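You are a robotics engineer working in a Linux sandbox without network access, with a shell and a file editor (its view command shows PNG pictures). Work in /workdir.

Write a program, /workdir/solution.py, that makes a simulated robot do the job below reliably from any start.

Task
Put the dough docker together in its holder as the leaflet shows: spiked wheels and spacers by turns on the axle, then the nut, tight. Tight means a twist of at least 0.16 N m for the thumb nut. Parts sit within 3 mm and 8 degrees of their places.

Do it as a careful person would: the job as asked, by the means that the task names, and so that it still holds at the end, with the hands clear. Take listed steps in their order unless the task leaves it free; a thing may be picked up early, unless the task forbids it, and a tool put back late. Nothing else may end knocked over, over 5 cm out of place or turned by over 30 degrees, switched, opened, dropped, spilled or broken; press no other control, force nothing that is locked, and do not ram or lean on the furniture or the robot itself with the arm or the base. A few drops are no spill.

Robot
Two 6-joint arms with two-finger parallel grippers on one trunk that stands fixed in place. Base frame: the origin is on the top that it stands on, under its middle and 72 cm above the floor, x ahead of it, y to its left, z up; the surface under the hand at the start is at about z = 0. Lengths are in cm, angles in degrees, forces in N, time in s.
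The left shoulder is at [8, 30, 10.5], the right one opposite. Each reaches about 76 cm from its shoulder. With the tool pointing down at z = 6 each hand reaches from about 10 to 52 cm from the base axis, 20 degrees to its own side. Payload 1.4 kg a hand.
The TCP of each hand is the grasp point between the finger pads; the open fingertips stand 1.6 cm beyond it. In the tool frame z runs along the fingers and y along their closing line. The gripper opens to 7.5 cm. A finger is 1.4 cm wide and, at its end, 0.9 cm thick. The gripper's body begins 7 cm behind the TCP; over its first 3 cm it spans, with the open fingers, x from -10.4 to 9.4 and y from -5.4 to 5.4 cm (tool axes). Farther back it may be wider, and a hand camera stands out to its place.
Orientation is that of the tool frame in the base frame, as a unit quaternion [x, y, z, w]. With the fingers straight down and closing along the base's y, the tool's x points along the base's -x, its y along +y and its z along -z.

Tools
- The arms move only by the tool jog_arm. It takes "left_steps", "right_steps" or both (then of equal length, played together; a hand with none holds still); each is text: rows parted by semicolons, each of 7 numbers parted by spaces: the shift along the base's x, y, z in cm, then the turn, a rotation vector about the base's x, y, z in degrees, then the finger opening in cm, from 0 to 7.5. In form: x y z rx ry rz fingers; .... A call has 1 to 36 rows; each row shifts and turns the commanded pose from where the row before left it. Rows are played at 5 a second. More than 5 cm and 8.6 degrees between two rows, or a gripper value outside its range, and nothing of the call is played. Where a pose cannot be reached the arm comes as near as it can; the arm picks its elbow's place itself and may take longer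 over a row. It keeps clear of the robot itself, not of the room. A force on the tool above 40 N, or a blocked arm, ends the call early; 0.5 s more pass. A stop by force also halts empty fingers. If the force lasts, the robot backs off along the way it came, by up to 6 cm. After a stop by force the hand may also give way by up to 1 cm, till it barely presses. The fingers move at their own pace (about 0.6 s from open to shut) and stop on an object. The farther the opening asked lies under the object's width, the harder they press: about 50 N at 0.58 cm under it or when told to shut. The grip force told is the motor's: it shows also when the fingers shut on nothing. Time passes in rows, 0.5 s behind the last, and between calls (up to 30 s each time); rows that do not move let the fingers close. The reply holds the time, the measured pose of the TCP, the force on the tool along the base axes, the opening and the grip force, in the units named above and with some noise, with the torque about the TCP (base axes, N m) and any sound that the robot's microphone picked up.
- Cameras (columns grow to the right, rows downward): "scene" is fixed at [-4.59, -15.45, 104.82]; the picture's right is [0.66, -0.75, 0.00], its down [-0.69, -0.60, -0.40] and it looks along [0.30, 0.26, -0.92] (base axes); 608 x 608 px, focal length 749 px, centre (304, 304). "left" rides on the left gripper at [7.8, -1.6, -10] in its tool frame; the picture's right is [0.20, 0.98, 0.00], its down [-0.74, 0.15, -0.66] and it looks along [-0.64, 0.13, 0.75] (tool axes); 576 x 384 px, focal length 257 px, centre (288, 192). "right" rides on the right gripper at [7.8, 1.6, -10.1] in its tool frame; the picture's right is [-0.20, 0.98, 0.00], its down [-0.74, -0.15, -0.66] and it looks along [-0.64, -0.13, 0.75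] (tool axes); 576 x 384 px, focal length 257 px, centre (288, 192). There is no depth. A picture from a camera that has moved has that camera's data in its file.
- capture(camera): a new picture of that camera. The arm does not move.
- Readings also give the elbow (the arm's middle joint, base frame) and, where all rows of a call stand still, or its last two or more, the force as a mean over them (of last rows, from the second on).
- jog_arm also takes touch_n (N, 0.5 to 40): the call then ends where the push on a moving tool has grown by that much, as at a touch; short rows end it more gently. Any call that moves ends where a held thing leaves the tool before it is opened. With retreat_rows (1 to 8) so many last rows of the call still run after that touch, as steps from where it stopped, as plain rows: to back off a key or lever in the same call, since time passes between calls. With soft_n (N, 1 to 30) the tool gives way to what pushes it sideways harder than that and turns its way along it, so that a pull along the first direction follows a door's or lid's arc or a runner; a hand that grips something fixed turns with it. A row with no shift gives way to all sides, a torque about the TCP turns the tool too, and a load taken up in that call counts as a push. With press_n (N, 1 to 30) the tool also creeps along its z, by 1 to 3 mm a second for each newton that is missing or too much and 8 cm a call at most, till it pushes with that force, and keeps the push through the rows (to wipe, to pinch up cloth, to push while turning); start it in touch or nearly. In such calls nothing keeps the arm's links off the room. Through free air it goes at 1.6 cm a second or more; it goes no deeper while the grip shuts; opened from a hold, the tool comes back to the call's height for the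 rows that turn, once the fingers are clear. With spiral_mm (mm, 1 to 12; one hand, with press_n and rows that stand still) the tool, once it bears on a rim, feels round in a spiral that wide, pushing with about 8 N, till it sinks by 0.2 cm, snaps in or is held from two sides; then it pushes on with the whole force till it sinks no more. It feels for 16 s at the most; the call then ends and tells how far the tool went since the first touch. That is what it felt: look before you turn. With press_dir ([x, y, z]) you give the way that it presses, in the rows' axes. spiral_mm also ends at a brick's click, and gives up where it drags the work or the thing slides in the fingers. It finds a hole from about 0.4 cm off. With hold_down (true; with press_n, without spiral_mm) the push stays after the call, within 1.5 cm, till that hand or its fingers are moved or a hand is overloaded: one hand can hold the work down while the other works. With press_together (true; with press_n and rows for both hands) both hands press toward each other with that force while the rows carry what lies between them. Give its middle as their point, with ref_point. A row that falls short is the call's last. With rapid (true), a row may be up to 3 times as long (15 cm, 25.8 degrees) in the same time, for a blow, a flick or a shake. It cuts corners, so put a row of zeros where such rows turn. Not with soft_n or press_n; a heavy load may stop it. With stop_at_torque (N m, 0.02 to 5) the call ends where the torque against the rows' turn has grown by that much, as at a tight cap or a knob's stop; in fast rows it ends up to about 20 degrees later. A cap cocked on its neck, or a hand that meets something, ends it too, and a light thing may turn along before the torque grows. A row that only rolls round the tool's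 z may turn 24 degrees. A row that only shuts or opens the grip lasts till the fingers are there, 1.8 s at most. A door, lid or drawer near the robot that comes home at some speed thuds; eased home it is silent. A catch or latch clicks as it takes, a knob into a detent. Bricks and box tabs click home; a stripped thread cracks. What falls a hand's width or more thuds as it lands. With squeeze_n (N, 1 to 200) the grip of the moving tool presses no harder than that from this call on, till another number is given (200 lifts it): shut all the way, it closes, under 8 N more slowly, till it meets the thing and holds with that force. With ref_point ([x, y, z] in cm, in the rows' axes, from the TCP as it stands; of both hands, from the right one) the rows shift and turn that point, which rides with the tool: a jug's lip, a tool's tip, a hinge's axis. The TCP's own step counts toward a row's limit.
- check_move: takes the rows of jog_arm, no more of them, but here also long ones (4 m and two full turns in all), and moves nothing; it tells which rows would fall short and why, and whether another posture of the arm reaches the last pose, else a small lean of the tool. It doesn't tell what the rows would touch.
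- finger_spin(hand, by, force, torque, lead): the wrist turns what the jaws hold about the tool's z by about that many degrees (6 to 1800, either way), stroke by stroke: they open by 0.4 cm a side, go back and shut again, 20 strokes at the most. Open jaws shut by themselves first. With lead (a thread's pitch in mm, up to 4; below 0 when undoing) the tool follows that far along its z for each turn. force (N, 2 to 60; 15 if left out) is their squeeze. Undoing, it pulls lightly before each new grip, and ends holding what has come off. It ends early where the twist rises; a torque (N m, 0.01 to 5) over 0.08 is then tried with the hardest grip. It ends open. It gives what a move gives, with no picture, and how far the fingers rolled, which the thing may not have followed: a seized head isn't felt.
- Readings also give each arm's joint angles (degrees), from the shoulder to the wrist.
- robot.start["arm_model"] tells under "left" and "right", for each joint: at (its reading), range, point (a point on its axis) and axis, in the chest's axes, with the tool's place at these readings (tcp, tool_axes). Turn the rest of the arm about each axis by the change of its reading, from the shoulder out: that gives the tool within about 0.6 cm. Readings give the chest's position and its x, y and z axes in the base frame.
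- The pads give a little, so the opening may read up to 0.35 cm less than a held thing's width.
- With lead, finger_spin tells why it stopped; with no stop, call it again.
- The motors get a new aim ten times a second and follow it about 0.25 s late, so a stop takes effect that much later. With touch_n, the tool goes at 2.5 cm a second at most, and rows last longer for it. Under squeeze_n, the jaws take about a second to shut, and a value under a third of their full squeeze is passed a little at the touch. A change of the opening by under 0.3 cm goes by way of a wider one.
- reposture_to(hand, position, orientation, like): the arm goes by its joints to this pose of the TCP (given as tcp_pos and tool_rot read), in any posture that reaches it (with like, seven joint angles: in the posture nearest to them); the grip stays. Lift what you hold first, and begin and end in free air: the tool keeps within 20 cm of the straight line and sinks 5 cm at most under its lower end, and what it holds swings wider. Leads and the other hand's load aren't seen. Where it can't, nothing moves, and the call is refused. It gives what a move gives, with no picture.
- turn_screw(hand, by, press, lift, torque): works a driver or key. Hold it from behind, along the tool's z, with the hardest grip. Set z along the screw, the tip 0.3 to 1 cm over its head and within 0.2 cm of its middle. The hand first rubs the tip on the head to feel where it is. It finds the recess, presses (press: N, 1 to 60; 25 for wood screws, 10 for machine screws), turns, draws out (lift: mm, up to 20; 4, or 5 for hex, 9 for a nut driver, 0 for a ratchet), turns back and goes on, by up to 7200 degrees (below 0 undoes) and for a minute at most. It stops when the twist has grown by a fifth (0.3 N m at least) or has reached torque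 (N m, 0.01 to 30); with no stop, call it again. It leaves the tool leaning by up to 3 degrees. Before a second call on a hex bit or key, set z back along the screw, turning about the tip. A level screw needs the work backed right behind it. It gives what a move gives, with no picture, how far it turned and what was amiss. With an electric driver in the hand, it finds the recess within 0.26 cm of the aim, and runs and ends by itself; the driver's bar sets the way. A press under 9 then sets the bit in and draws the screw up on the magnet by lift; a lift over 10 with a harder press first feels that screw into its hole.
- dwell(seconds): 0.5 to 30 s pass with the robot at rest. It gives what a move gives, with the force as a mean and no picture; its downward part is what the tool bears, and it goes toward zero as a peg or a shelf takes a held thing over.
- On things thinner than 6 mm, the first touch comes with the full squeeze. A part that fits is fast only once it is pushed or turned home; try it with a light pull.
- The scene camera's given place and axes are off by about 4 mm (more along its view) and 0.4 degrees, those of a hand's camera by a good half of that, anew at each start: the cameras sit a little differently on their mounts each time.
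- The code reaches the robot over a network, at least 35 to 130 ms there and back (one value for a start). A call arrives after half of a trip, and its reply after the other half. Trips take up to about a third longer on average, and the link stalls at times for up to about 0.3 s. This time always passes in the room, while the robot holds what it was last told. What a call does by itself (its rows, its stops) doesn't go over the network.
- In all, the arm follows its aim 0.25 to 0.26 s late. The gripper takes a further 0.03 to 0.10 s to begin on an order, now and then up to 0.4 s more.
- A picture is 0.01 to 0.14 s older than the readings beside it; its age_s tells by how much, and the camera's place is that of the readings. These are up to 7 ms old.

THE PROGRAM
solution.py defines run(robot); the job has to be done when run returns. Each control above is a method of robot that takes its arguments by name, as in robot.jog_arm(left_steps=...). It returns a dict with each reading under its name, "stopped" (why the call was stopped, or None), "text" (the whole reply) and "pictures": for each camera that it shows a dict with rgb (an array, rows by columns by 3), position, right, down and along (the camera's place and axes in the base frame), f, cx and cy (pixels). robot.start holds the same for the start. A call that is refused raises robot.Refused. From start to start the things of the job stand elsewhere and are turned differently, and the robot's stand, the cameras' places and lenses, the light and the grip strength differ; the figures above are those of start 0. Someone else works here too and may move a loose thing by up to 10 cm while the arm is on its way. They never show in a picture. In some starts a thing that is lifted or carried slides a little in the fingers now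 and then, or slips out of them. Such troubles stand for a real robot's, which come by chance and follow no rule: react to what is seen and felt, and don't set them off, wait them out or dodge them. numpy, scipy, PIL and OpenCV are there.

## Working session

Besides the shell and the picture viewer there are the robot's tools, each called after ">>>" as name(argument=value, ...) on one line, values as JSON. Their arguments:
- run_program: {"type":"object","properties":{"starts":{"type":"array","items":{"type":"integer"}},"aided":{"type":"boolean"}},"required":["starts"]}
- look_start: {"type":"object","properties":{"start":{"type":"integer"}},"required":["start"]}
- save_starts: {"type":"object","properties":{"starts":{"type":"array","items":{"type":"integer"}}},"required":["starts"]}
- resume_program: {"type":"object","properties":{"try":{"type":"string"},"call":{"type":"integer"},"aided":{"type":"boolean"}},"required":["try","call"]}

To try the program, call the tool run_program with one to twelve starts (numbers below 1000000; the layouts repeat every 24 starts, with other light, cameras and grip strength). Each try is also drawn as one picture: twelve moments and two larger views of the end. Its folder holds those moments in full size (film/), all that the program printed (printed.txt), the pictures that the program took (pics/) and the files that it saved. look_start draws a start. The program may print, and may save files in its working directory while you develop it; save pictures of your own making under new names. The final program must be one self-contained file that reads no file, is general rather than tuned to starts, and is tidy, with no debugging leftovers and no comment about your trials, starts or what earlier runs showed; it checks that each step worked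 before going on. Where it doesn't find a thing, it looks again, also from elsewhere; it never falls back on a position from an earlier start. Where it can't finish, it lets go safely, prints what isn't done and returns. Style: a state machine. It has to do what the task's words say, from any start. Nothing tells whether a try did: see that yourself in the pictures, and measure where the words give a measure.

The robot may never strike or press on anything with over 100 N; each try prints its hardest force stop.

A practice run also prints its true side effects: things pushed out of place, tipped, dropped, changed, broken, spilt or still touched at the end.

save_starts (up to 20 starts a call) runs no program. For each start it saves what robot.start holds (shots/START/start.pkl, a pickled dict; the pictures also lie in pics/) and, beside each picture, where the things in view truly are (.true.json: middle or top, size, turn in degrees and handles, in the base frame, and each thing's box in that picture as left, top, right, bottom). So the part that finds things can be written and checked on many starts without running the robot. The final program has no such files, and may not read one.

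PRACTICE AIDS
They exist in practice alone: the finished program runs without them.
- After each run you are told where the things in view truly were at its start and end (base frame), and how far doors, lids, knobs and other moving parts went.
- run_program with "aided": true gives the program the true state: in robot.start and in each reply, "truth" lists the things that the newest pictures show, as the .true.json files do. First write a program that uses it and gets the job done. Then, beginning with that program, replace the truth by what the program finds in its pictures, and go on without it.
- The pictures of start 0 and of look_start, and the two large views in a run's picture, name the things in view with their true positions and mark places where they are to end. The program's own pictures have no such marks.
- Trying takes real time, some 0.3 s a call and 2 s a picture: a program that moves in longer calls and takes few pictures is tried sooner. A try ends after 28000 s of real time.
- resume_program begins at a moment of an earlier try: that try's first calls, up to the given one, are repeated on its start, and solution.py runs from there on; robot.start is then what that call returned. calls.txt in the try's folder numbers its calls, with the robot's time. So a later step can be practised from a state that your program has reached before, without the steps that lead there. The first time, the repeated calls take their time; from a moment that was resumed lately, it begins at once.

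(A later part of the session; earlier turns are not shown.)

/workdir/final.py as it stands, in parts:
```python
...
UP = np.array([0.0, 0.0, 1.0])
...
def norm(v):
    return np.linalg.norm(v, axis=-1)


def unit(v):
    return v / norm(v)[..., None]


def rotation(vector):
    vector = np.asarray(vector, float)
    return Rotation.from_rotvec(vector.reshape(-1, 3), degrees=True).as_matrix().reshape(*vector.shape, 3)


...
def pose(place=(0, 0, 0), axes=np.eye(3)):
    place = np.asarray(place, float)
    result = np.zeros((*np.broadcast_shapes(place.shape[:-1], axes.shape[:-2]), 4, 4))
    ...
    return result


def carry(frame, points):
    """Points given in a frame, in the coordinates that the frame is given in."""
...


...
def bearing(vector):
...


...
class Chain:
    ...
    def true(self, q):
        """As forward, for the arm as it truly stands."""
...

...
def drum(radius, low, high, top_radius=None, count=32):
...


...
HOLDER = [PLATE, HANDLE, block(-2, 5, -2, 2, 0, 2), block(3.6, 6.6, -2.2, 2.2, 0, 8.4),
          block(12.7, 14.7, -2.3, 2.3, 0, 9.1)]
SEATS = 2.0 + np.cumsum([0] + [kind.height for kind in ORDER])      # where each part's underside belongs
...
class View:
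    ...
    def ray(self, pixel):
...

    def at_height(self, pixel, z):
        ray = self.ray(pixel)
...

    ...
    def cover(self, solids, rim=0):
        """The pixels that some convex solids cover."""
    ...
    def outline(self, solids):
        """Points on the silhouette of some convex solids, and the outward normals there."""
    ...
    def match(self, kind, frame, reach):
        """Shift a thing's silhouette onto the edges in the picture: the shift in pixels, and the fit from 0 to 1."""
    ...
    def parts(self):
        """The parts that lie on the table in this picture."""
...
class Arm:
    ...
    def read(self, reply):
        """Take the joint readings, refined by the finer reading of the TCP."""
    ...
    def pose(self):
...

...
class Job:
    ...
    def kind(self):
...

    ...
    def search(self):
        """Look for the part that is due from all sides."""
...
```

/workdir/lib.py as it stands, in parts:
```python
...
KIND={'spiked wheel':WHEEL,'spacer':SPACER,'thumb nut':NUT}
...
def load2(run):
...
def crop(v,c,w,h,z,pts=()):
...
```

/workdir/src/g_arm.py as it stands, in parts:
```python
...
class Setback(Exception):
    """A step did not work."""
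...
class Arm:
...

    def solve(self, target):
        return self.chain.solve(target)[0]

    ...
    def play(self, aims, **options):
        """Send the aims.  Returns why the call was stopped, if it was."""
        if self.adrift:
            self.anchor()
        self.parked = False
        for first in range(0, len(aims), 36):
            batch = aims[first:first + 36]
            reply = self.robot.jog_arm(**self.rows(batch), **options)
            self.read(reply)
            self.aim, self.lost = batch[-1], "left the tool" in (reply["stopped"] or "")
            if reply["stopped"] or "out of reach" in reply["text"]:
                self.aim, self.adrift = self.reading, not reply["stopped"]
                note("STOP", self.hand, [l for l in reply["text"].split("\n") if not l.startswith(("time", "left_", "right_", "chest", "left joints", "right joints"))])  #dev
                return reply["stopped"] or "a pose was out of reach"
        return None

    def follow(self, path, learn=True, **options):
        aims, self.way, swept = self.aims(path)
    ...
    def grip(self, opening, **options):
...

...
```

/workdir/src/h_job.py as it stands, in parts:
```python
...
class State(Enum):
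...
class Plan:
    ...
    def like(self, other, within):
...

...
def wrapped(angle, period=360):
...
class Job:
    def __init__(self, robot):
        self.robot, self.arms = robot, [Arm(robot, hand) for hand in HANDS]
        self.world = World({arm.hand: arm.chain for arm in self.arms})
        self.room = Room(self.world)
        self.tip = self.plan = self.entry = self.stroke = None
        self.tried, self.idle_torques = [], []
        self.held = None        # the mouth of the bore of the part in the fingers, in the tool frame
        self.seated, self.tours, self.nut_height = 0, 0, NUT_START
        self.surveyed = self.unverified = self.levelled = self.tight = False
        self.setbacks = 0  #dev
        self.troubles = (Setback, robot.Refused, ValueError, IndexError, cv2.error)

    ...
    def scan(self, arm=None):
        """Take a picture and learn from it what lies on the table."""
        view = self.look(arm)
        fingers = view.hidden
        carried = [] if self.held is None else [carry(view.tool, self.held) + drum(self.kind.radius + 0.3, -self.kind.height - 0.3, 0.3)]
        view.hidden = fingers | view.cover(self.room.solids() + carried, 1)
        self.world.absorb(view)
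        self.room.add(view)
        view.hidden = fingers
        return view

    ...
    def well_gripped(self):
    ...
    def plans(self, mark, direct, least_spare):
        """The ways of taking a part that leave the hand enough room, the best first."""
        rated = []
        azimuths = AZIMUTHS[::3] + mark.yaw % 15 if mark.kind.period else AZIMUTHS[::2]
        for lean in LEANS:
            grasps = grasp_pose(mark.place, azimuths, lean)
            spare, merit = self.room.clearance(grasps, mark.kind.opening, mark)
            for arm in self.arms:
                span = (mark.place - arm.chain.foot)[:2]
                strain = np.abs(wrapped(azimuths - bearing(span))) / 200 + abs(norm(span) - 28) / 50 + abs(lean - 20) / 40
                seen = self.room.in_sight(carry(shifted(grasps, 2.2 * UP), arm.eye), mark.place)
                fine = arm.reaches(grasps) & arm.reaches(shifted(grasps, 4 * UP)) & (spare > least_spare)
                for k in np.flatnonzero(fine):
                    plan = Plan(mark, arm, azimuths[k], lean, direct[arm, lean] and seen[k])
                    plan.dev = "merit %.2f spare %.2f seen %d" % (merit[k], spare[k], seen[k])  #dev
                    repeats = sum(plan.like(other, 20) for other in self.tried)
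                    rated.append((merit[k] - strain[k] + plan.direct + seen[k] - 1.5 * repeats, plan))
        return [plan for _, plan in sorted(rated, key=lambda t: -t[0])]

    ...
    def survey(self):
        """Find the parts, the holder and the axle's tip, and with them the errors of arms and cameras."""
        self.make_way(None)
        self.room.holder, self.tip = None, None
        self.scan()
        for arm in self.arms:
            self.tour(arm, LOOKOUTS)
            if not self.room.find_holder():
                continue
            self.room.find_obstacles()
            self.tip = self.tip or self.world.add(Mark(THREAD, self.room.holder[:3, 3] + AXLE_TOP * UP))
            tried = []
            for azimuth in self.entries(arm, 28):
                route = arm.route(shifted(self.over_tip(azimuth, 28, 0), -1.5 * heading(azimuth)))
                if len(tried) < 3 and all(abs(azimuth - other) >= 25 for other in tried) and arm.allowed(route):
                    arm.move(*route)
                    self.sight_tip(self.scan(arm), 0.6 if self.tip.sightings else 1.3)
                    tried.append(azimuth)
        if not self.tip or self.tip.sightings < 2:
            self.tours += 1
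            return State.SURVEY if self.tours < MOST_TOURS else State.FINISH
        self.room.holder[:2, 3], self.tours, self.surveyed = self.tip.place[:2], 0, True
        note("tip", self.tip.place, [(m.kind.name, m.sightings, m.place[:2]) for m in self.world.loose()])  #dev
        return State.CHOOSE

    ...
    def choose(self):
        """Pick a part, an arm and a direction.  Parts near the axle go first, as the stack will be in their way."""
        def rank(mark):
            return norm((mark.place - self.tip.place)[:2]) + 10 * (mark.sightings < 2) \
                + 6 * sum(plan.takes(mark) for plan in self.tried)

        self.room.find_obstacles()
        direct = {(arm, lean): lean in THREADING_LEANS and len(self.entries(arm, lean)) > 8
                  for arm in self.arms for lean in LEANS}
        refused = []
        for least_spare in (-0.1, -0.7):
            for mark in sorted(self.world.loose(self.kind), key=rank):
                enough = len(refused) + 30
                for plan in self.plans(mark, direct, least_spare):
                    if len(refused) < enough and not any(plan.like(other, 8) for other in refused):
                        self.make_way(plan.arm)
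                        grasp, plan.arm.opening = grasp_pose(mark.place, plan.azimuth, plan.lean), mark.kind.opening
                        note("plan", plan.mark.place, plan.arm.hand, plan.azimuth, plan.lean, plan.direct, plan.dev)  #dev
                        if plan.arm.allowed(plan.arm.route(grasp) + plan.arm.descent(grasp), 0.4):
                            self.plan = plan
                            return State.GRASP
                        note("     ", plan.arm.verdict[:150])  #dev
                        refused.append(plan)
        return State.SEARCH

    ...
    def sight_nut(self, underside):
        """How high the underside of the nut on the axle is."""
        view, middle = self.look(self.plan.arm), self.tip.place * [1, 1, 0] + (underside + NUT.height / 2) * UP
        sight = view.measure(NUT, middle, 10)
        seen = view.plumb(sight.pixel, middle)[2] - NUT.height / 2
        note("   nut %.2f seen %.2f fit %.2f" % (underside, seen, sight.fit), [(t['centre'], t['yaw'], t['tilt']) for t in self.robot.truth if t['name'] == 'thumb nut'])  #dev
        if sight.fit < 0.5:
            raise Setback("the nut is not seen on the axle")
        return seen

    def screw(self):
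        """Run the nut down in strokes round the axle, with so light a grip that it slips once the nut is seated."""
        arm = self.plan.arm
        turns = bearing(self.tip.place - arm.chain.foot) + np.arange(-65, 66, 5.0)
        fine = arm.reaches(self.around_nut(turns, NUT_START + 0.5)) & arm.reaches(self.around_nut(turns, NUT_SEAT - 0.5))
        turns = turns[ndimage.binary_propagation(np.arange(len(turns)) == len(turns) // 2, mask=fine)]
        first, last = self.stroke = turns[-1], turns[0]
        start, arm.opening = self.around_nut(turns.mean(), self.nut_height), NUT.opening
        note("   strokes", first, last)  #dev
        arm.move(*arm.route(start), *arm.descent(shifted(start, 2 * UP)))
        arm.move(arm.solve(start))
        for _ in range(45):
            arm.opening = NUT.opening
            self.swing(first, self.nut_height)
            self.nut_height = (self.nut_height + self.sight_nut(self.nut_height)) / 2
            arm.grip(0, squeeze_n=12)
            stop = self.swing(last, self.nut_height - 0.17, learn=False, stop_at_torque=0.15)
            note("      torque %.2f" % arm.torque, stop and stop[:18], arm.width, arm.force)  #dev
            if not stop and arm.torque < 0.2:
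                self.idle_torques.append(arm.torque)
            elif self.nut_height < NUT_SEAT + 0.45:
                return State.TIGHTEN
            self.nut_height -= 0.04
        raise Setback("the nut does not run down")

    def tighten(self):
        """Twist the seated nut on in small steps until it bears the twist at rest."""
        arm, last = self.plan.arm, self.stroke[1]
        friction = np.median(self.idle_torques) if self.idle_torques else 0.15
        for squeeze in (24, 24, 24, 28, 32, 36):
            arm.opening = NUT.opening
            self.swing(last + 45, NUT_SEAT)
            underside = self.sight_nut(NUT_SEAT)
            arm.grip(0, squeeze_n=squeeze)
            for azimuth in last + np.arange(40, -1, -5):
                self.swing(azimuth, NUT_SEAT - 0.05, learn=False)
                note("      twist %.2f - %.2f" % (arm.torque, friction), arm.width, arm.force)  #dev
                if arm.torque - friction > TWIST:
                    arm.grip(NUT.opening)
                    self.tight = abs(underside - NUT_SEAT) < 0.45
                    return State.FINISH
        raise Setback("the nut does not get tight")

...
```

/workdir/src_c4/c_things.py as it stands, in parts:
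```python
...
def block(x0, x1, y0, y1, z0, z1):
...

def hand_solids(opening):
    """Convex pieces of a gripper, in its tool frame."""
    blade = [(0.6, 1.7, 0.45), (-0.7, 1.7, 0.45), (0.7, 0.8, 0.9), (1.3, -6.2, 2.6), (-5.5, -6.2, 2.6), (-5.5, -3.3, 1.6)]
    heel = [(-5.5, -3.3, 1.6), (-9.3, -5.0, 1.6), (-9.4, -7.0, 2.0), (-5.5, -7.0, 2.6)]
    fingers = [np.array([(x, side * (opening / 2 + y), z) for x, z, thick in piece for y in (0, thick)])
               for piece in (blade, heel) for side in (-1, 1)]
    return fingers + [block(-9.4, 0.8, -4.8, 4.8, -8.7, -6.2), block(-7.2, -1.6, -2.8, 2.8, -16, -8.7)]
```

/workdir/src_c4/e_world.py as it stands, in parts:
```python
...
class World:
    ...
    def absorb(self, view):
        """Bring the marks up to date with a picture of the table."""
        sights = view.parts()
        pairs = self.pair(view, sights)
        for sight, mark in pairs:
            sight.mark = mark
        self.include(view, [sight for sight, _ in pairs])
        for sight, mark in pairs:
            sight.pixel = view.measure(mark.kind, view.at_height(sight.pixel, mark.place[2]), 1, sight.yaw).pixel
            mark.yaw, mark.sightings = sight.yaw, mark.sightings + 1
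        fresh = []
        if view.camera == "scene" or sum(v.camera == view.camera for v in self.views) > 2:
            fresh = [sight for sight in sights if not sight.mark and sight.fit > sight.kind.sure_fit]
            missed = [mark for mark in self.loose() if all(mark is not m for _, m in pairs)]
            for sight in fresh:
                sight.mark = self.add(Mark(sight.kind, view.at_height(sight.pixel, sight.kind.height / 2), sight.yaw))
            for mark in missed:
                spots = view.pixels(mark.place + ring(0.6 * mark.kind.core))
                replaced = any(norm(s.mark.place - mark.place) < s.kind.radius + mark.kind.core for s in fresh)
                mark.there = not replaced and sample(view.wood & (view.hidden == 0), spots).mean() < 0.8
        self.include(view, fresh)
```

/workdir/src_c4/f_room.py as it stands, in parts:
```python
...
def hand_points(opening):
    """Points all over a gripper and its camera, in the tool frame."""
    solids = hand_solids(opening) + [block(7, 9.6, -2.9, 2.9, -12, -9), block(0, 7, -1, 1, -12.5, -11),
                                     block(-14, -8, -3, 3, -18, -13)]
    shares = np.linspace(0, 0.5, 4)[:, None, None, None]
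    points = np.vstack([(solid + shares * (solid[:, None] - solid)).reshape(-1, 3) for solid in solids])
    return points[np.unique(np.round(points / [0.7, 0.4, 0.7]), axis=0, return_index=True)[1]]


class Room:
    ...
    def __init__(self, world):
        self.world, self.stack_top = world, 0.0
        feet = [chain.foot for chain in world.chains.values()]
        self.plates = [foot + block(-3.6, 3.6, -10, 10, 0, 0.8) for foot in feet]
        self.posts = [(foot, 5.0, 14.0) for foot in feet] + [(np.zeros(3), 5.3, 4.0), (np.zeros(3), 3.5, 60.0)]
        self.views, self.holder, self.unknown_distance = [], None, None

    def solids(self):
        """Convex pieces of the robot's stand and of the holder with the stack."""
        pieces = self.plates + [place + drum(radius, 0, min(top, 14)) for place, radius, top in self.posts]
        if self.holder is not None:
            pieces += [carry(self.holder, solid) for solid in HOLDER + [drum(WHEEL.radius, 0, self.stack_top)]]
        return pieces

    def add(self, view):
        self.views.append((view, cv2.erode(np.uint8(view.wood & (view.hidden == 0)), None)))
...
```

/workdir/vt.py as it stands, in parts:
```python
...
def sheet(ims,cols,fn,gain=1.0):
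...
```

```bash
cd /workdir && cat > t11.py <<'EOF'
import re,glob
for f in sorted(glob.glob('runs/0[12][0-9]*/out.txt')):
    if not any(k in f for k in ('018','019','020','024','029','03')): continue
    t=open(f).read(); parts=re.split(r'(?=== CHOOSE)',t)
    for p in parts:
        m=re.match(r'== CHOOSE (\d)',p)
        if not m or '== GRASP' not in p: continue
        k=int(m.group(1)); plan=re.findall(r'plan \[.*?\] (\w+) ([-\d.]+) (\d+)',p)
        y=re.search(r'held (\[.*?\]) yaw ([-\d.]+) (\[.*?\])?',p); w=re.findall(r'bore fit [\d.]+ \[.*?\] ([\d.]+)',p)
        ev='DROP' if 'left the tool' in p else 'CLOSE' if 'close to' in p else 'NOTWELL' if 'not well' in p else 'MOVED' if 'not where' in p else ''
        if k%2==0 and k<9 or ev: print(f[5:16],k,plan[-1] if plan else '',y.groups() if y else '',w[:3],ev)
EOF
python t11.py | sed 's/  */ /g' | cut -c1-170
```

```text
018_start10 0 ('left', '-40.0', '20') ('[-0.07 -0.09 0.58]', '-15.0', '[-0.02 0.02 0.1 ]') ['5.58', '5.58'] DROP
018_start16 0 ('left', '-57.0', '20') ('[-0.05 0.03 0.67]', '0.0', '[-0.09 -0.02 0.02]') ['5.72', '5.72'] 
018_start16 2 ('left', '-10.0', '20') ('[-0.2 -0.04 0.6 ]', '0.0', '[0.05 0.04 0.13]') ['5.71', '5.71', '5.71'] DROP
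018_start4/ 0 ('left', '30.0', '20') ('[-0.3 -0.06 0.67]', '-15.0', '[0.13 0.14 0.1 ]') ['5.51', '5.51', '5.51'] 
018_start4/ 2 ('left', '-8.0', '20') ('[-0.36 -0.09 0.55]', '-15.0', '[0.12 0.06 0.23]') ['5.54', '5.54', '5.54'] 
018_start4/ 4 ('left', '-82.0', '25') ('[-0.14 -0.01 0.67]', '0.0', '[ 0.03 -0.03 0.08]') ['5.73', '5.73'] 
018_start4/ 6 ('left', '-12.0', '30') ('[ 0. -0.06 0.76]', '0.0', '[ 0.02 0.06 -0.03]') ['5.71', '5.71'] 
018_start4/ 8 ('right', '38.0', '25') [] 
018_start4/ 8 ('left', '7.0', '20') ('[-0.15 -0.1 0.53]', '0.0', '[ 0.02 -0.07 0.18]') ['5.72'] DROP
020_start10 0 ('left', '-32.0', '25') ('[-0.34 -0.1 0.67]', '-1.0', '[ 0.07 -0.15 0.16]') ['5.7', '5.7'] 
020_start10 2 ('left', '-40.0', '20') ('[-0.1 -0.18 0.69]', '-15.0', '[-0.01 -0.04 0.01]') ['5.58', '5.58', '5.58'] 
020_start10 4 ('left', '5.0', '20') ('[-0.06 -0.03 0.72]', '2.0', '[-0.03 0.04 -0.03]') ['5.68', '5.68', '5.68'] 
020_start10 6 ('left', '18.0', '20') ('[-0.25 -0.02 0.63]', '-15.0', '[0.03 0.09 0.12]') ['5.53', '5.53', '5.52'] 
020_start10 8 ('left', '2.0', '20') ('[-0.22 -0.05 0.57]', '0.0', '[0.09 0.07 0.17]') ['5.69', '5.69', '5.69'] 
020_start3/ 0 ('left', '-17.0', '20') ('[-0.17 0.02 0.63]', '-15.0', '[-0.04 -0.19 0.1 ]') ['5.58', '5.58', '5.58'] 
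020_start3/ 2 ('left', '5.0', '20') ('[-0.19 0.03 0.62]', '-15.0', '[0. 0.11 0.11]') ['5.59', '5.59'] 
020_start3/ 4 ('left', '-7.0', '20') ('[-0.11 -0.1 0.6 ]', '0.0', '[-0.01 -0.07 0.1 ]') ['5.7', '5.7', '5.7'] 
020_start3/ 6 ('left', '-50.0', '20') ('[-0.1 -0.12 0.79]', '-15.0', '[ 0.06 0.09 -0.08]') ['5.54', '5.54'] 
020_start3/ 8 ('left', '-53.0', '20') ('[-0.26 -0.09 0.56]', '0.0', '[ 0.14 -0.01 0.19]') ['5.7', '5.7'] 
020_start3/ 9 ('left', '-90.0', '20') [] MOVED
020_start3/ 9 ('left', '-90.0', '20') [] MOVED
020_start3/ 9 ('left', '-90.0', '20') [] MOVED
020_start3/ 9 ('left', '-90.0', '20') [] MOVED
020_start3/ 9 ('left', '-90.0', '20') [] MOVED
020_start3/ 9 ('left', '-90.0', '20') [] MOVED
020_start3/ 9 ('left', '-90.0', '20') [] MOVED
020_start3/ 9 ('left', '-90.0', '20') [] MOVED
020_start3/ 9 ('left', '-90.0', '20') [] MOVED
020_start3/ 9 ('left', '-90.0', '20') [] MOVED
020_start3/ 9 ('left', '-90.0', '20') [] MOVED
020_start3/ 9 ('left', '-90.0', '20') [] MOVED
020_start3/ 9 ('left', '-90.0', '20') [] MOVED
020_start3/ 9 ('left', '-90.0', '20') [] MOVED
020_start3/ 9 ('left', '-90.0', '20') [] MOVED
020_start3/ 9 ('left', '-90.0', '20') [] MOVED
020_start3/ 9 ('left', '-90.0', '20') [] MOVED
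020_start3/ 9 ('left', '-90.0', '20') [] MOVED
020_start3/ 9 ('left', '-90.0', '20') [] MOVED
020_start3/ 9 ('left', '-90.0', '20') [] MOVED
020_start3/ 9 ('left', '-90.0', '20') [] MOVED
020_start3/ 9 ('left', '-90.0', '20') [] MOVED
020_start3/ 9 ('left', '-90.0', '20') [] MOVED
020_start3/ 9 ('left', '-90.0', '20') [] MOVED
020_start3/ 9 ('left', '-90.0', '20') [] MOVED
020_start4/ 0 ('left', '30.0', '20') ('[-0.11 -0.13 0.58]', '-15.0', '[ 0.03 -0.02 0.12]') ['5.56', '5.56', '5.56'] 
020_start4/ 2 ('left', '-8.0', '20') ('[-0.15 -0.14 0.54]', '-15.0', '[0.03 0.13 0.17]') ['5.53'] DROP
020_start4/ 2 ('left', '-82.0', '25') ('[-0.25 -0.02 0.61]', '0.0', '[ 0.17 -0.04 0.18]') ['5.71', '5.71'] 
020_start4/ 4 ('left', '15.0', '20') ('[-0.21 -0.06 0.67]', '0.0', '[0.08 0.04 0.07]') ['5.7', '5.7'] 
020_start4/ 6 ('left', '-12.0', '30') ('[-0.09 -0.07 0.58]', '0.0', '[-0.05 0.02 0.17]') ['5.73', '5.73'] 
020_start4/ 8 ('right', '38.0', '25') [] 
020_start4/ 8 ('right', '23.0', '25') ('[-0.27 -0.03 0.48]', '14.0', '[ 0.01 -0.05 0.31]') ['5.55', '5.53'] 
020_start7/ 0 ('left', '-68.0', '20') ('[-0.27 -0.08 0.56]', '0.0', '[-0.06 -0.04 0.19]') ['5.71', '5.71', '5.71'] 
020_start7/ 2 ('left', '7.0', '20') ('[-0.09 0.06 0.67]', '13.0', '[-0.03 -0.02 0.03]') ['5.58', '5.58', '5.58'] 
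020_start7/ 4 ('left', '15.0', '20') ('[-0.27 0.03 0.59]', '13.0', '[ 0.06 -0.16 0.17]') ['5.54', '5.54'] 
020_start7/ 6 ('left', '-108.0', '30') ('[-0.02 -0.09 0.65]', '-15.0', '[ 0.01 -0.12 0.07]') ['5.55'] DROP
020_start7/ 6 ('left', '-5.0', '30') ('[-0.16 0.03 0.59]', '-15.0', '[-0.01 0.03 0.2 ]') ['5.57', '5.57', '5.57'] 
020_start7/ 8 ('left', '-120.0', '30') ['4.64'] NOTWELL
020_start7/ 8 ('left', '-112.0', '30') ['3.62'] NOTWELL
020_start7/ 8 ('left', '-112.0', '30') ['4.56'] NOTWELL
020_start7/ 8 ('left', '-108.0', '30') ('[ 0.27 -0.12 0.47]', '-15.0', '[0.13 0.19 0.09]') ['5.54', '5.54', '5.54'] 
024_start12 0 ('left', '-72.0', '25') ('[-0.14 -0.12 0.79]', '-15.0', '[-0.06 0.01 -0.18]') ['5.61', '5.61', '5.61'] 
024_start12 2 ('left', '-7.0', '20') ('[-0.08 -0.04 0.67]', '0.0', '[-0.02 -0.03 -0.12]') ['5.71', '5.71', '5.71'] 
024_start12 4 ('left', '-13.0', '20') ('[ 0.08 -0.07 0.47]', '-2.0', '[-0.17 0.01 0.02]') ['5.73', '5.73'] 
024_start12 6 ('left', '-15.0', '30') ('[-0.52 0.02 0.83]', '13.0', '[ 0.14 0.07 -0.01]') ['5.55', '5.55'] 
024_start12 8 ('left', '12.0', '20') ('[-0.1 -0.03 0.49]', '-15.0', '[-0.05 0.13 0.05]') ['5.57', '5.56'] 
024_start16 0 ('left', '-95.0', '30') [] CLOSE
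024_start16 0 ('left', '-57.0', '20') ('[-0.27 0.07 0.31]', '0.0', '[-0.02 -0.06 0.28]') ['5.68', '5.68'] 
024_start16 2 ('left', '-65.0', '30') ('[-0.27 0.03 0.65]', '-15.0', '[ 0.08 -0.01 0.02]') ['5.55', '5.55'] 
024_start16 3 ('right', '-10.0', '25') [] MOVED
024_start16 3 ('right', '-40.0', '20') ('[-0.07 0.07 0.55]', '10.0', '[-0.16 0.2 0.19]') ['1.77', '1.77', '1.75'] NOTWELL
024_start16 4 ('left', '-10.0', '20') ('[-0.25 -0.02 0.48]', '0.0', '[0.08 0.01 0.11]') ['5.7', '5.7', '5.7'] 
024_start16 6 ('left', '-15.0', '30') ('[-0.4 -0.03 0.62]', '-15.0', '[0.07 0.16 0.12]') ['5.58'] DROP
024_start16 6 ('left', '-77.0', '20') ('[-0.26 0.03 0.38]', '-15.0', '[-0.02 0.05 0.22]') ['5.55', '5.58'] 
024_start16 8 ('right', '45.0', '30') ('[-0.39 -0.06 0.74]', '0.0', '[ 0.06 -0.11 0.01]') ['5.69', '5.69', '5.69'] 
024_start18 0 ('left', '-80.0', '25') [] MOVED
024_start18 0 ('left', '-83.0', '30') ('[-0.06 -0.04 0.73]', '0.0', '[-0.02 0.11 -0.15]') ['5.71', '5.71'] 
024_start18 2 ('left', '-75.0', '20') ('[-0.05 -0.05 0.67]', '0.0', '[ 0.15 0.16 -0.13]') ['5.72', '5.72', '5.72'] 
024_start18 4 ('right', '150.0', '35') ('[-0.27 0. 0.69]', '-2.0', '[ 0.02 -0.1 0. ]') [] 
024_start18 4 ('left', '-2.0', '20') ('[-0.05 0.03 0.69]', '14.0', '[-0.07 -0. -0.15]') ['5.6', '5.59'] 
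024_start18 6 ('right', '68.0', '25') ('[-0.27 0.02 0.63]', '0.0', '[-0.06 0.01 0.02]') ['5.7', '5.7'] 
024_start18 8 ('left', '3.0', '30') ('[-0.31 0.05 0.83]', '-1.0', '[ 0.02 0.03 -0.11]') ['5.69', '5.7'] 
024_start23 0 ('left', '-70.0', '20') ('[-0.27 0.03 0.51]', '0.0', '[-0.04 -0.02 0.1 ]') ['5.69', '5.69', '5.69'] 
024_start23 2 ('left', '-65.0', '20') ('[-0.34 -0.08 0.6 ]', '0.0', '[-0.01 -0.11 0.03]') ['5.69', '5.69', '5.69'] 
024_start23 4 ('left', '-62.0', '30') [] MOVED
024_start23 4 ('left', '27.0', '20') ('[-0.29 0.1 0.53]', '13.0', '[-0.09 0.08 0.09]') ['5.58', '5.58', '5.58'] 
024_start23 6 ('left', '-98.0', '30') ('[-0.25 -0.13 0.57]', '0.0', '[-0.14 0.01 0.08]') ['5.67', '5.67'] 
024_start23 8 ('right', '152.0', '40') ('[-0.35 0. 0.66]', '-2.0', '[-0.03 0.05 0.09]') [] 
024_start23 8 ('right', '68.0', '25') ('[-0.15 0.04 0.67]', '0.0', '[ 0.1 -0.14 -0.07]') ['5.7', '5.7'] 
024_start3/ 0 ('left', '-17.0', '20') ('[-0.29 0.09 0.64]', '-15.0', '[ 0.05 -0.08 -0.02]') ['5.52', '5.52', '5.52'] 
024_start3/ 2 ('left', '-52.0', '20') ('[-0.2 -0.09 0.53]', '-13.0', '[-0.14 -0.1 0.05]') ['5.59', '5.59', '5.59'] 
024_start3/ 4 ('left', '-7.0', '20') ('[-0.3 0.02 0.7 ]', '0.0', '[-0.05 0.1 -0.07]') ['5.68', '5.68'] 
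024_start3/ 6 ('left', '-53.0', '20') ('[-0.18 -0.08 0.64]', '0.0', '[-0.1 0.01 -0.06]') ['5.72', '5.72', '5.72'] 
024_start3/ 8 ('left', '5.0', '20') ('[-0.06 0.02 0.62]', '-15.0', '[-0.09 -0.08 -0.08]') ['5.58'] DROP
024_start3/ 8 ('left', '-2.0', '20') ('[-0.2 -0.01 0.73]', '-15.0', '[ 0.01 0.14 -0.14]') ['5.58', '5.58'] 
024_start5/ 0 ('left', '-73.0', '20') ('[-0.08 -0.01 0.6 ]', '0.0', '[-0. 0.08 -0.06]') ['5.7', '5.7', '5.7'] 
024_start5/ 2 ('left', '8.0', '20') ('[-0.24 -0.09 0.63]', '0.0', '[ 0.11 -0.07 -0.03]') ['5.73', '5.73', '5.73'] 
024_start5/ 4 ('right', '50.0', '20') [] 
024_start5/ 4 ('left', '-7.0', '30') ('[-0.33 -0.03 0.81]', '0.0', '[-0.04 0.05 -0.08]') ['5.72'] DROP
024_start5/ 4 ('right', '140.0', '30') ('[-0.4 0.04 0.66]', '-15.0', '[0. 0.02 0.08]') ['5.58', '5.58', '5.58'] 
024_start5/ 6 ('left', '0.0', '40') ('[-0.25 0. 0.78]', '-2.0', '[ 0.06 0.02 -0.07]') [] 
024_start5/ 6 ('left', '-27.0', '20') ('[-0.13 -0.09 0.48]', '0.0', '[-0.03 0.05 0.08]') ['5.69', '5.69', '5.69'] 
024_start5/ 8 ('left', '-3.0', '20') [] MOVED
024_start5/ 8 ('left', '-48.0', '20') ('[-0.12 -0.07 0.49]', '-15.0', '[-0.09 0. 0.07]') ['5.56', '5.56'] 
```

```bash
cd /workdir && cat > t12.py <<'EOF'
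from lib import *
import vt
ims=[]
for run,tags in (('024_start5',None),('024_start16',None),('024_start3',None),('024_start18',None),('024_start23',None),('024_start12',None)):
    V=load2(run); 
    for n,v in V.items():
        if v.camera!='scene' and n%3: continue
        if v.k['holder'] is None: continue
        hs=[carry(v.k['holder'],s) for s in HOLDER+[drum(2.9,0,SEATS[v.k['seated']])]]
        v.hidden=v.hidden|v.cover(hs,1)
        for s in v.parts():
            p=v.at_height(s.pixel,s.kind.height/2)
            d=min([norm(np.array(t['centre'])-p) for t in v.truth if KIND.get(t['name']) is s.kind]+[99])
            if d>2.5:
                print(run,n,v.camera,s.kind.name,p,'fit %.2f'%s.fit,'scale %.1f'%(v.f/norm(p-v.pose[:3,3])))
                ims.append(crop(v,s.pixel,40,40,3,v.outline([carry(pose(p,rotation(s.yaw*UP)),x) for x in s.kind.solids])[0]))
vt.sheet(ims[:20],5,'v/a.png',1.5)
EOF
python t12.py
```

```text
024_start5 27 left nut [-10.96 -43.85   0.85] fit 0.66 scale 3.6
024_start5 144 left wheel [ 39.43 -19.2    0.7 ] fit 0.77 scale 5.1
024_start5 153 left nut [-11.38 -45.47   0.85] fit 0.70 scale 3.7
024_start5 303 left nut [68.45 21.46  0.85] fit 0.72 scale 5.0
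024_start16 27 left nut [ -9.76 -42.39   0.85] fit 0.71 scale 3.8
024_start16 30 left wheel [ 42.06 -67.85   0.7 ] fit 0.74 scale 3.0
024_start16 120 left nut [  8.68 -26.2    0.85] fit 0.64 scale 5.3
024_start16 303 left wheel [ 42.25 -18.06   0.7 ] fit 0.70 scale 5.8
024_start16 354 left wheel [ 41.83 -69.27   0.7 ] fit 0.78 scale 3.7
024_start16 366 left wheel [ 50.89 -56.21   0.7 ] fit 0.61 scale 3.2
024_start16 369 left wheel [ 41.36 -68.05   0.7 ] fit 0.64 scale 3.0
024_start16 369 left wheel [ 50.69 -56.29   0.7 ] fit 0.60 scale 3.2
024_start16 462 left wheel [ 41.62 -68.35   0.7 ] fit 0.84 scale 2.9
024_start16 465 left wheel [ 40.96 -67.19   0.7 ] fit 0.63 scale 2.8
024_start16 465 left nut [  8.35 -41.44   0.85] fit 0.69 scale 4.0
024_start16 465 left nut [  8.22 -25.9    0.85] fit 0.71 scale 5.1
024_start16 579 left nut [ -0.95 -38.69   0.85] fit 0.62 scale 3.5
024_start16 588 left wheel [ 40.99 -67.43   0.7 ] fit 0.66 scale 2.8
024_start16 588 left nut [-11.16 -42.78   0.85] fit 0.68 scale 3.9
024_start16 588 left nut [-1.32 -9.38  0.85] fit 0.62 scale 6.9
024_start16 705 left wheel [ 41.04 -67.15   0.7 ] fit 0.65 scale 2.6
024_start16 705 left nut [-12.36 -35.67   0.85] fit 0.63 scale 3.6
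024_start16 711 left nut [-10.53 -41.48   0.85] fit 0.80 scale 3.7
024_start3 27 left nut [ -5.01 -36.56   0.85] fit 0.65 scale 3.8
024_start3 30 left wheel [ 69.08 -25.19   0.7 ] fit 0.73 scale 3.7
024_start3 96 left nut [ -5.59 -39.92   0.85] fit 0.72 scale 3.7
024_start3 111 left wheel [ 25.93 -13.7    0.7 ] fit 0.65 scale 6.3
024_start3 111 left wheel [ 39.33 -14.09   0.7 ] fit 0.62 scale 5.1
024_start3 120 left wheel [ 45.79 -62.22   0.7 ] fit 0.74 scale 3.0
024_start3 162 left wheel [ 45.65 -61.92   0.7 ] fit 0.69 scale 3.0
024_start3 174 left wheel [ 39.76 -13.66   0.7 ] fit 0.61 scale 6.1
024_start3 174 left wheel [ 53.37 -59.58   0.7 ] fit 0.61 scale 3.0
024_start3 174 left wheel [ 53.91 -60.1    0.7 ] fit 0.76 scale 3.0
024_start3 180 left wheel [ 43.72 -13.63   0.7 ] fit 0.77 scale 5.9
024_start3 183 left wheel [ 36.26 -72.8    0.7 ] fit 0.65 scale 2.7
024_start3 201 left wheel [ 23.87 -21.99   0.7 ] fit 0.68 scale 4.5
024_start3 204 left wheel [ 45.86 -62.39   0.7 ] fit 0.72 scale 3.0
024_start3 228 left wheel [ 36.36 -72.96   0.7 ] fit 0.70 scale 2.7
024_start3 309 left wheel [ 54.99 -61.98   0.7 ] fit 0.67 scale 2.8
024_start3 384 left wheel [ 46.   -62.47   0.7 ] fit 0.65 scale 2.9
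024_start3 384 left wheel [ 54.84 -59.69   0.7 ] fit 0.67 scale 2.8
024_start18 27 left nut [ -5.18 -36.91   0.85] fit 0.69 scale 3.8
024_start18 69 scene nut [24.79 50.8   0.85] fit 0.82 scale 4.9
024_start18 72 left wheel [ 25.6 -13.4   0.7] fit 0.73 scale 6.0
024_start18 123 left wheel [ 45.31 -62.29   0.7 ] fit 0.71 scale 3.0
024_start18 204 left wheel [ 46.15 -13.96   0.7 ] fit 0.61 scale 7.4
024_start18 207 left wheel [ 43.1  -13.84   0.7 ] fit 0.70 scale 8.1
024_start18 207 left wheel [ 43.66 -13.11   0.7 ] fit 0.63 scale 8.1
024_start18 210 left wheel [ 67.4  -25.48   0.7 ] fit 0.67 scale 3.8
024_start18 306 left wheel [ 45.38 -62.07   0.7 ] fit 0.63 scale 2.9
024_start18 306 left nut [42.67 -7.47  0.85] fit 0.68 scale 5.6
024_start23 24 left wheel [ 46.3  -61.81   0.7 ] fit 0.63 scale 3.0
024_start23 24 left wheel [ 55.13 -54.81   0.7 ] fit 0.66 scale 3.1
024_start23 27 left wheel [ 46.19 -62.5    0.7 ] fit 0.74 scale 2.9
024_start23 75 left wheel [ 46.53 -63.34   0.7 ] fit 0.73 scale 2.9
024_start23 93 left wheel [ 37.05 -62.33   0.7 ] fit 0.71 scale 3.0
024_start23 99 left wheel [ 46.92 -13.34   0.7 ] fit 0.63 scale 5.0
024_start23 99 left wheel [ 46.27 -62.64   0.7 ] fit 0.66 scale 2.9
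024_start23 102 left wheel [ 55.64 -58.97   0.7 ] fit 0.61 scale 2.8
024_start23 102 left nut [ -0.15 -74.3    0.85] fit 0.75 scale 2.7
024_start23 126 left wheel [ 47.15 -13.71   0.7 ] fit 0.81 scale 6.2
024_start23 138 left wheel [ 36.9  -62.63   0.7 ] fit 0.61 scale 3.0
024_start23 153 scene nut [31.67 63.4   0.85] fit 0.75 scale 5.2
024_start23 168 left wheel [ 46.43 -63.48   0.7 ] fit 0.73 scale 2.9
024_start23 207 left wheel [ 46.43 -63.18   0.7 ] fit 0.61 scale 3.0
024_start23 228 right nut [ 7.79 28.02  0.85] fit 0.60 scale 6.3
024_start12 24 left wheel [ 37.58 -61.76   0.7 ] fit 0.71 scale 3.0
024_start12 24 left nut [  8.71 -28.4    0.85] fit 0.76 scale 4.8
024_start12 270 right nut [ 8.87 28.69  0.85] fit 0.60 scale 6.5
```

View /workdir/v/a.png

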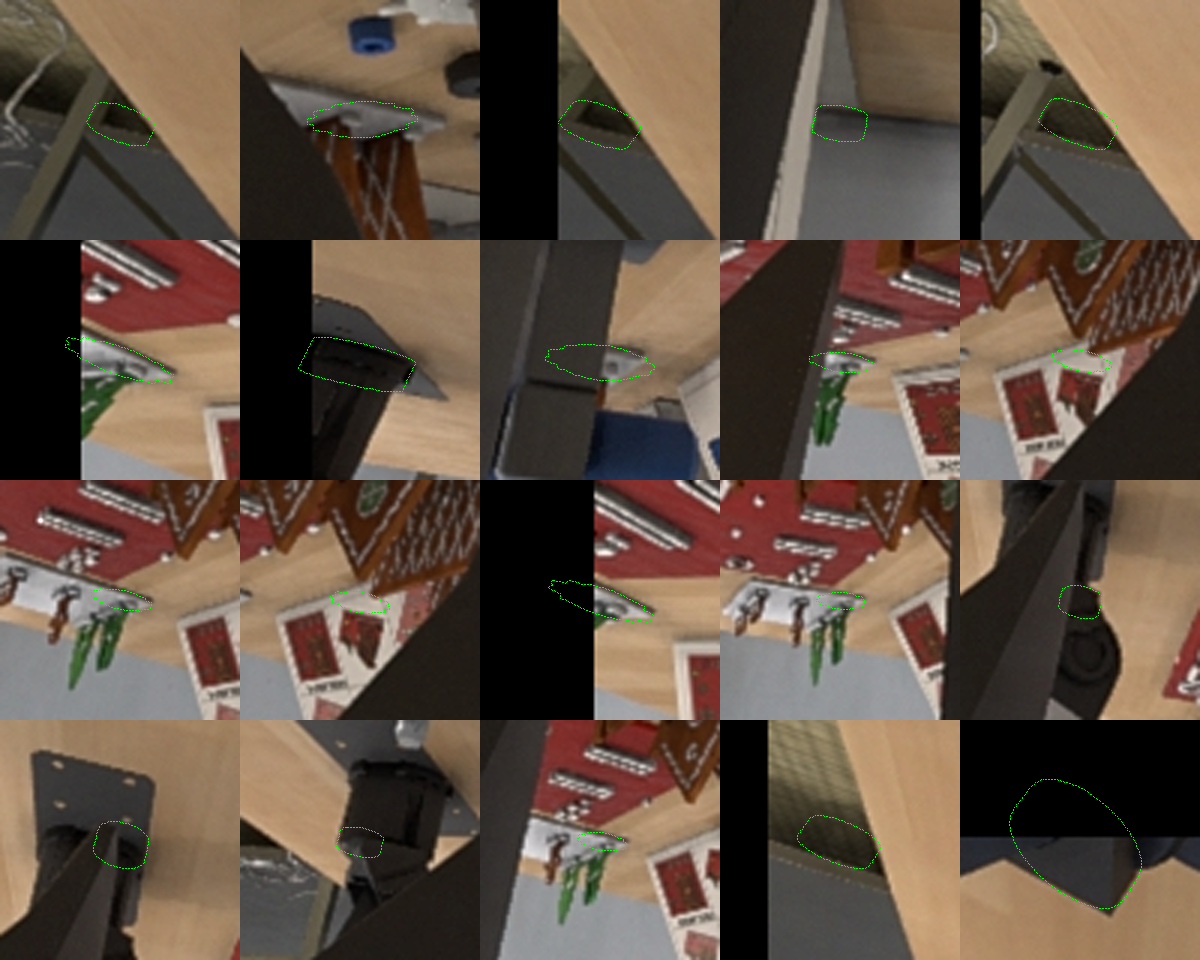

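```bash
cd /workdir && cat > ed.py <<'EOF'
import re
class Ed:
    def __init__(s,p): s.p='/workdir/src/'+p; s.s=open(s.p).read()
    def rep(s,a,b,n=1):
        assert s.s.count(a)==n,(a,s.s.count(a)); s.s=s.s.replace(a,b); return s
    def method(s,name,new):
        m=re.search(r'    def %s\(.*?(?=\n    def |\n    @property|\n    # ---|\n\n(def|class|@) ?|\Z)'%name,s.s,re.S)
        s.s=s.s[:m.start()]+new.strip('\n')+'\n'+s.s[m.end():]; return s
    def save(s): open(s.p,'w').write(s.s)
EOF
python - <<'EOF'
from ed import Ed
e=Ed('c_things.py')
e.rep('''

def hand_solids(opening):''','''
# The hand's camera, its bracket and the wrist's motor, in the tool frame.
HAND_REAR = [block(7, 9.6, -2.9, 2.9, -12, -9), block(0, 7, -1, 1, -12.5, -11), block(-14, -8, -3, 3, -18, -13)]


def hand_solids(opening):''').save()
e=Ed('f_room.py')
e.rep('''    solids = hand_solids(opening) + [block(7, 9.6, -2.9, 2.9, -12, -9), block(0, 7, -1, 1, -12.5, -11),
                                     block(-14, -8, -3, 3, -18, -13)]
''','''    solids = hand_solids(opening) + HAND_REAR
''').rep('(np.zeros(3), 3.5, 60.0)','(np.zeros(3), 3.5, 14.0)').rep('drum(radius, 0, min(top, 14))','drum(radius, 0, top)').save()
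e=Ed('e_world.py')
e.rep('''            fresh = [sight for sight in sights if not sight.mark and sight.fit > sight.kind.sure_fit]
''','''            steep = [sight for sight in sights if unit(view.ray(sight.pixel))[2] < -0.5]
            fresh = [sight for sight in steep if not sight.mark and sight.fit > sight.kind.sure_fit]
''').save()
e=Ed('g_arm.py')
e.rep('''    def solve(self, target):
''','''    def solids(self):
        """Convex pieces that cover the arm."""
        tool, points, _ = self.chain.true(self.angles)
        links = [np.vstack([end + drum(5, -5, 5, count=8) for end in ends]) for ends in zip(points, points[1:])]
        return links + [carry(tool, solid) for solid in hand_solids(self.width) + HAND_REAR]

    def solve(self, target):
''').rep('''                return reply["stopped"] or "a pose was out of reach"
''','''                return reply["stopped"] or "a pose was out of reach"
            if "leant on" in reply["text"]:
                return "it touched something"
''').save()
e=Ed('h_job.py')
e.rep('''        view.hidden = fingers | view.cover(self.room.solids() + carried, 1)
''','''        arms = [solid for other in self.arms if other is not arm for solid in other.solids()]
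        view.hidden = fingers | view.cover(self.room.solids() + carried + arms, 1)
''')
e.rep('self.tried, self.idle_torques = [], []','self.tried, self.refused, self.idle_torques = [], [], []')
e.rep('''        refused = []
''','').rep('''                enough = len(refused) + 30
''','').rep('if len(refused) < enough and not any(plan.like(other, 8) for other in refused):','if not any(plan.like(other, 4) for other in self.refused):').rep('                        refused.append(plan)','                        self.refused.append(plan)')
e.rep('''        self.tours += 1
        return State.LOOK_ROUND''','''        self.tours, self.refused = self.tours + 1, []
        return State.LOOK_ROUND''')
e.rep('''            for arm in self.arms:
                span = (mark.place - arm.chain.foot)[:2]
                strain = np.abs(wrapped(azimuths - bearing(span))) / 200 + abs(norm(span) - 28) / 50 + abs(lean - 20) / 40
''','''            for arm, other in (self.arms, self.arms[::-1]):
                span, apart = mark.place - arm.chain.foot, norm((carry(grasps, -18 * UP) - other.chain.foot)[:, :2])
                strain = np.abs(wrapped(azimuths - bearing(span))) / 200 + abs(norm(span) - 28) / 50 \\
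                    + abs(lean - 20) / 40 + (18 - apart).clip(min=0) / 3
''').rep('repeats = sum(plan.like(other, 20) for other in self.tried)','repeats = sum(plan.like(earlier, 20) for earlier in self.tried)')
e.rep('''        if sight.fit < 0.5:
            raise Setback("the nut is not seen on the axle")
        return seen
''','''        return seen if sight.fit > 0.5 else underside

    def grip_nut(self, squeeze):
        self.plan.arm.grip(0, squeeze_n=squeeze)
        if not self.well_gripped():
            raise Setback("the fingers do not find the nut on the axle")
''').rep('''            arm.grip(0, squeeze_n=12)''','''            self.grip_nut(12)''').rep('''            arm.grip(0, squeeze_n=squeeze)
            for azimuth''','''            self.grip_nut(squeeze)
            for azimuth''')
e.save()
EOF
grep -h -A1 "nut .* seen" runs/024*/out.txt | grep torque | awk '{print $4}' | sort -n | uniq -c | head -30;  grep -h "nut .* seen" runs/024*/out.txt | awk '{print $6}' | sort -n | head -8 | tr '\n' ' '; python build.py; sed -n 1,200p runs/024_start12/out.txt | grep -c .; awk '/== SCREW/{f=1} f' runs/024_start12/out.txt | grep -v "^   \[" | cut -c1-150
```

```text
      7 in
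      1 2.99
      1 3.0
      1 3.02
      5 3.03
      8 3.04
      5 3.05
      5 3.06
      9 3.07
     10 3.08
      6 3.09
     10 3.1
      8 3.11
     11 3.12
     10 3.13
      4 3.14
      2 3.15
      1 3.17
seen 0.49 0.52 0.56 0.56 0.56 0.56 0.56 200
== SCREW 9
   strokes 124.50280865201958 -5.497191347980419
   nut 14.70 seen 14.70 fit 0.79 [([28.0, 7.0, 15.6], -166.0, 0)]
      torque 0.09 None 3.1 [-2.4, -5.4, -0.2]
   nut 14.66 seen 14.61 fit 0.73 [([28.0, 7.0, 15.5], 67.0, 0)]
      torque 0.05 None 3.12 [0.1, -2.0, -0.1]
   nut 14.60 seen 14.53 fit 0.64 [([28.0, 7.1, 15.5], -62.0, 0)]
      torque 0.06 None 3.11 [-1.3, -4.6, 0.2]
   nut 14.52 seen 14.50 fit 0.65 [([28.0, 7.1, 15.4], 168.0, 0)]
      torque 0.09 None 3.05 [-0.9, -6.1, 0.7]
   nut 14.47 seen 14.44 fit 0.68 [([28.0, 7.0, 15.4], 39.0, 0)]
      torque 0.11 None 3.08 [-2.3, -8.1, 0.6]
   nut 14.41 seen 14.42 fit 0.73 [([28.0, 7.0, 15.3], -90.0, 0)]
      torque 0.10 None 3.1 [0.8, -0.1, 0.1]
   nut 14.38 seen 14.37 fit 0.70 [([28.0, 7.0, 15.3], 141.0, 0)]
      torque 0.09 None 3.06 [-0.9, -5.0, 0.6]
   nut 14.33 seen 14.30 fit 0.67 [([28.0, 7.1, 15.2], 11.0, 0)]
      torque 0.04 None 3.1 [-0.3, -3.8, 0.0]
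   nut 14.27 seen 14.28 fit 0.67 [([28.0, 7.1, 15.2], -118.0, 0)]
      torque 0.10 None 3.13 [0.2, -4.7, -0.1]
   nut 14.24 seen 14.23 fit 0.67 [([28.0, 7.1, 15.2], 113.0, 0)]
      torque 0.13 None 3.04 [-2.6, -8.5, 0.0]
   nut 14.19 seen 14.19 fit 0.66 [([28.0, 7.1, 15.1], -17.0, 0)]
      torque 0.11 None 3.09 [-1.6, -10.0, 0.7]
   nut 14.15 seen 14.11 fit 0.64 [([28.0, 7.0, 15.1], -146.0, 0)]
      torque 0.07 None 3.09 [-1.3, -5.4, -0.3]
   nut 14.09 seen 14.08 fit 0.63 [([28.0, 7.0, 15.0], 84.0, 0)]
      torque 0.05 None 3.07 [2.6, 1.7, 2.3]
   nut 14.05 seen 13.99 fit 0.64 [([28.0, 7.1, 15.0], -46.0, 0)]
      torque 0.09 None 3.06 [-0.8, -5.9, -0.2]
   nut 13.98 seen 13.98 fit 0.65 [([28.0, 7.1, 14.9], -176.0, 0)]
      torque 0.11 None 3.14 [-0.8, -6.1, -0.7]
   nut 13.94 seen 13.91 fit 0.70 [([28.0, 7.0, 14.9], 55.0, 0)]
      torque 0.12 None 3.11 [0.4, 0.3, 1.3]
   nut 13.88 seen 13.81 fit 0.77 [([28.0, 7.0, 14.8], -75.0, 0)]
STOP right ['stopped in row 15 (right hand): the torque grew by the amount asked; the commanded pose is now the measured one']
      torque -0.12 stopped in row 15  3.05 [-0.3, 2.6, 1.1]
== TIGHTEN 9
   nut 13.85 seen 13.82 fit 0.87 [([28.0, 6.9, 14.8], -155.0, 0)]
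      twist 0.31 - 0.09 3.02 [-0.2, -4.7, 0.1]
      twist 0.34 - 0.09 3.02 [1.7, 2.0, 1.5]
      twist 0.47 - 0.09 3.02 [-0.4, -4.1, -0.4]
== FINISH 9
done: all parts are on the axle and the nut is tight
seated 9 tight True setbacks 0 real 1974 cpu 120 sim 787.0 {'jog_arm': (222, 1650), 'capture': (90, 130), 'check_move': (42, 47)}
```

```bash
cd /workdir && (nohup sh -c 'for i in $(seq 1 30); do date; free -m | head -2; ps aux --sort=-rss | head -4 | cut -c1-160; sleep 120; done' > /tmp/mon.txt 2>&1 &)
```

```text
(no output)
```

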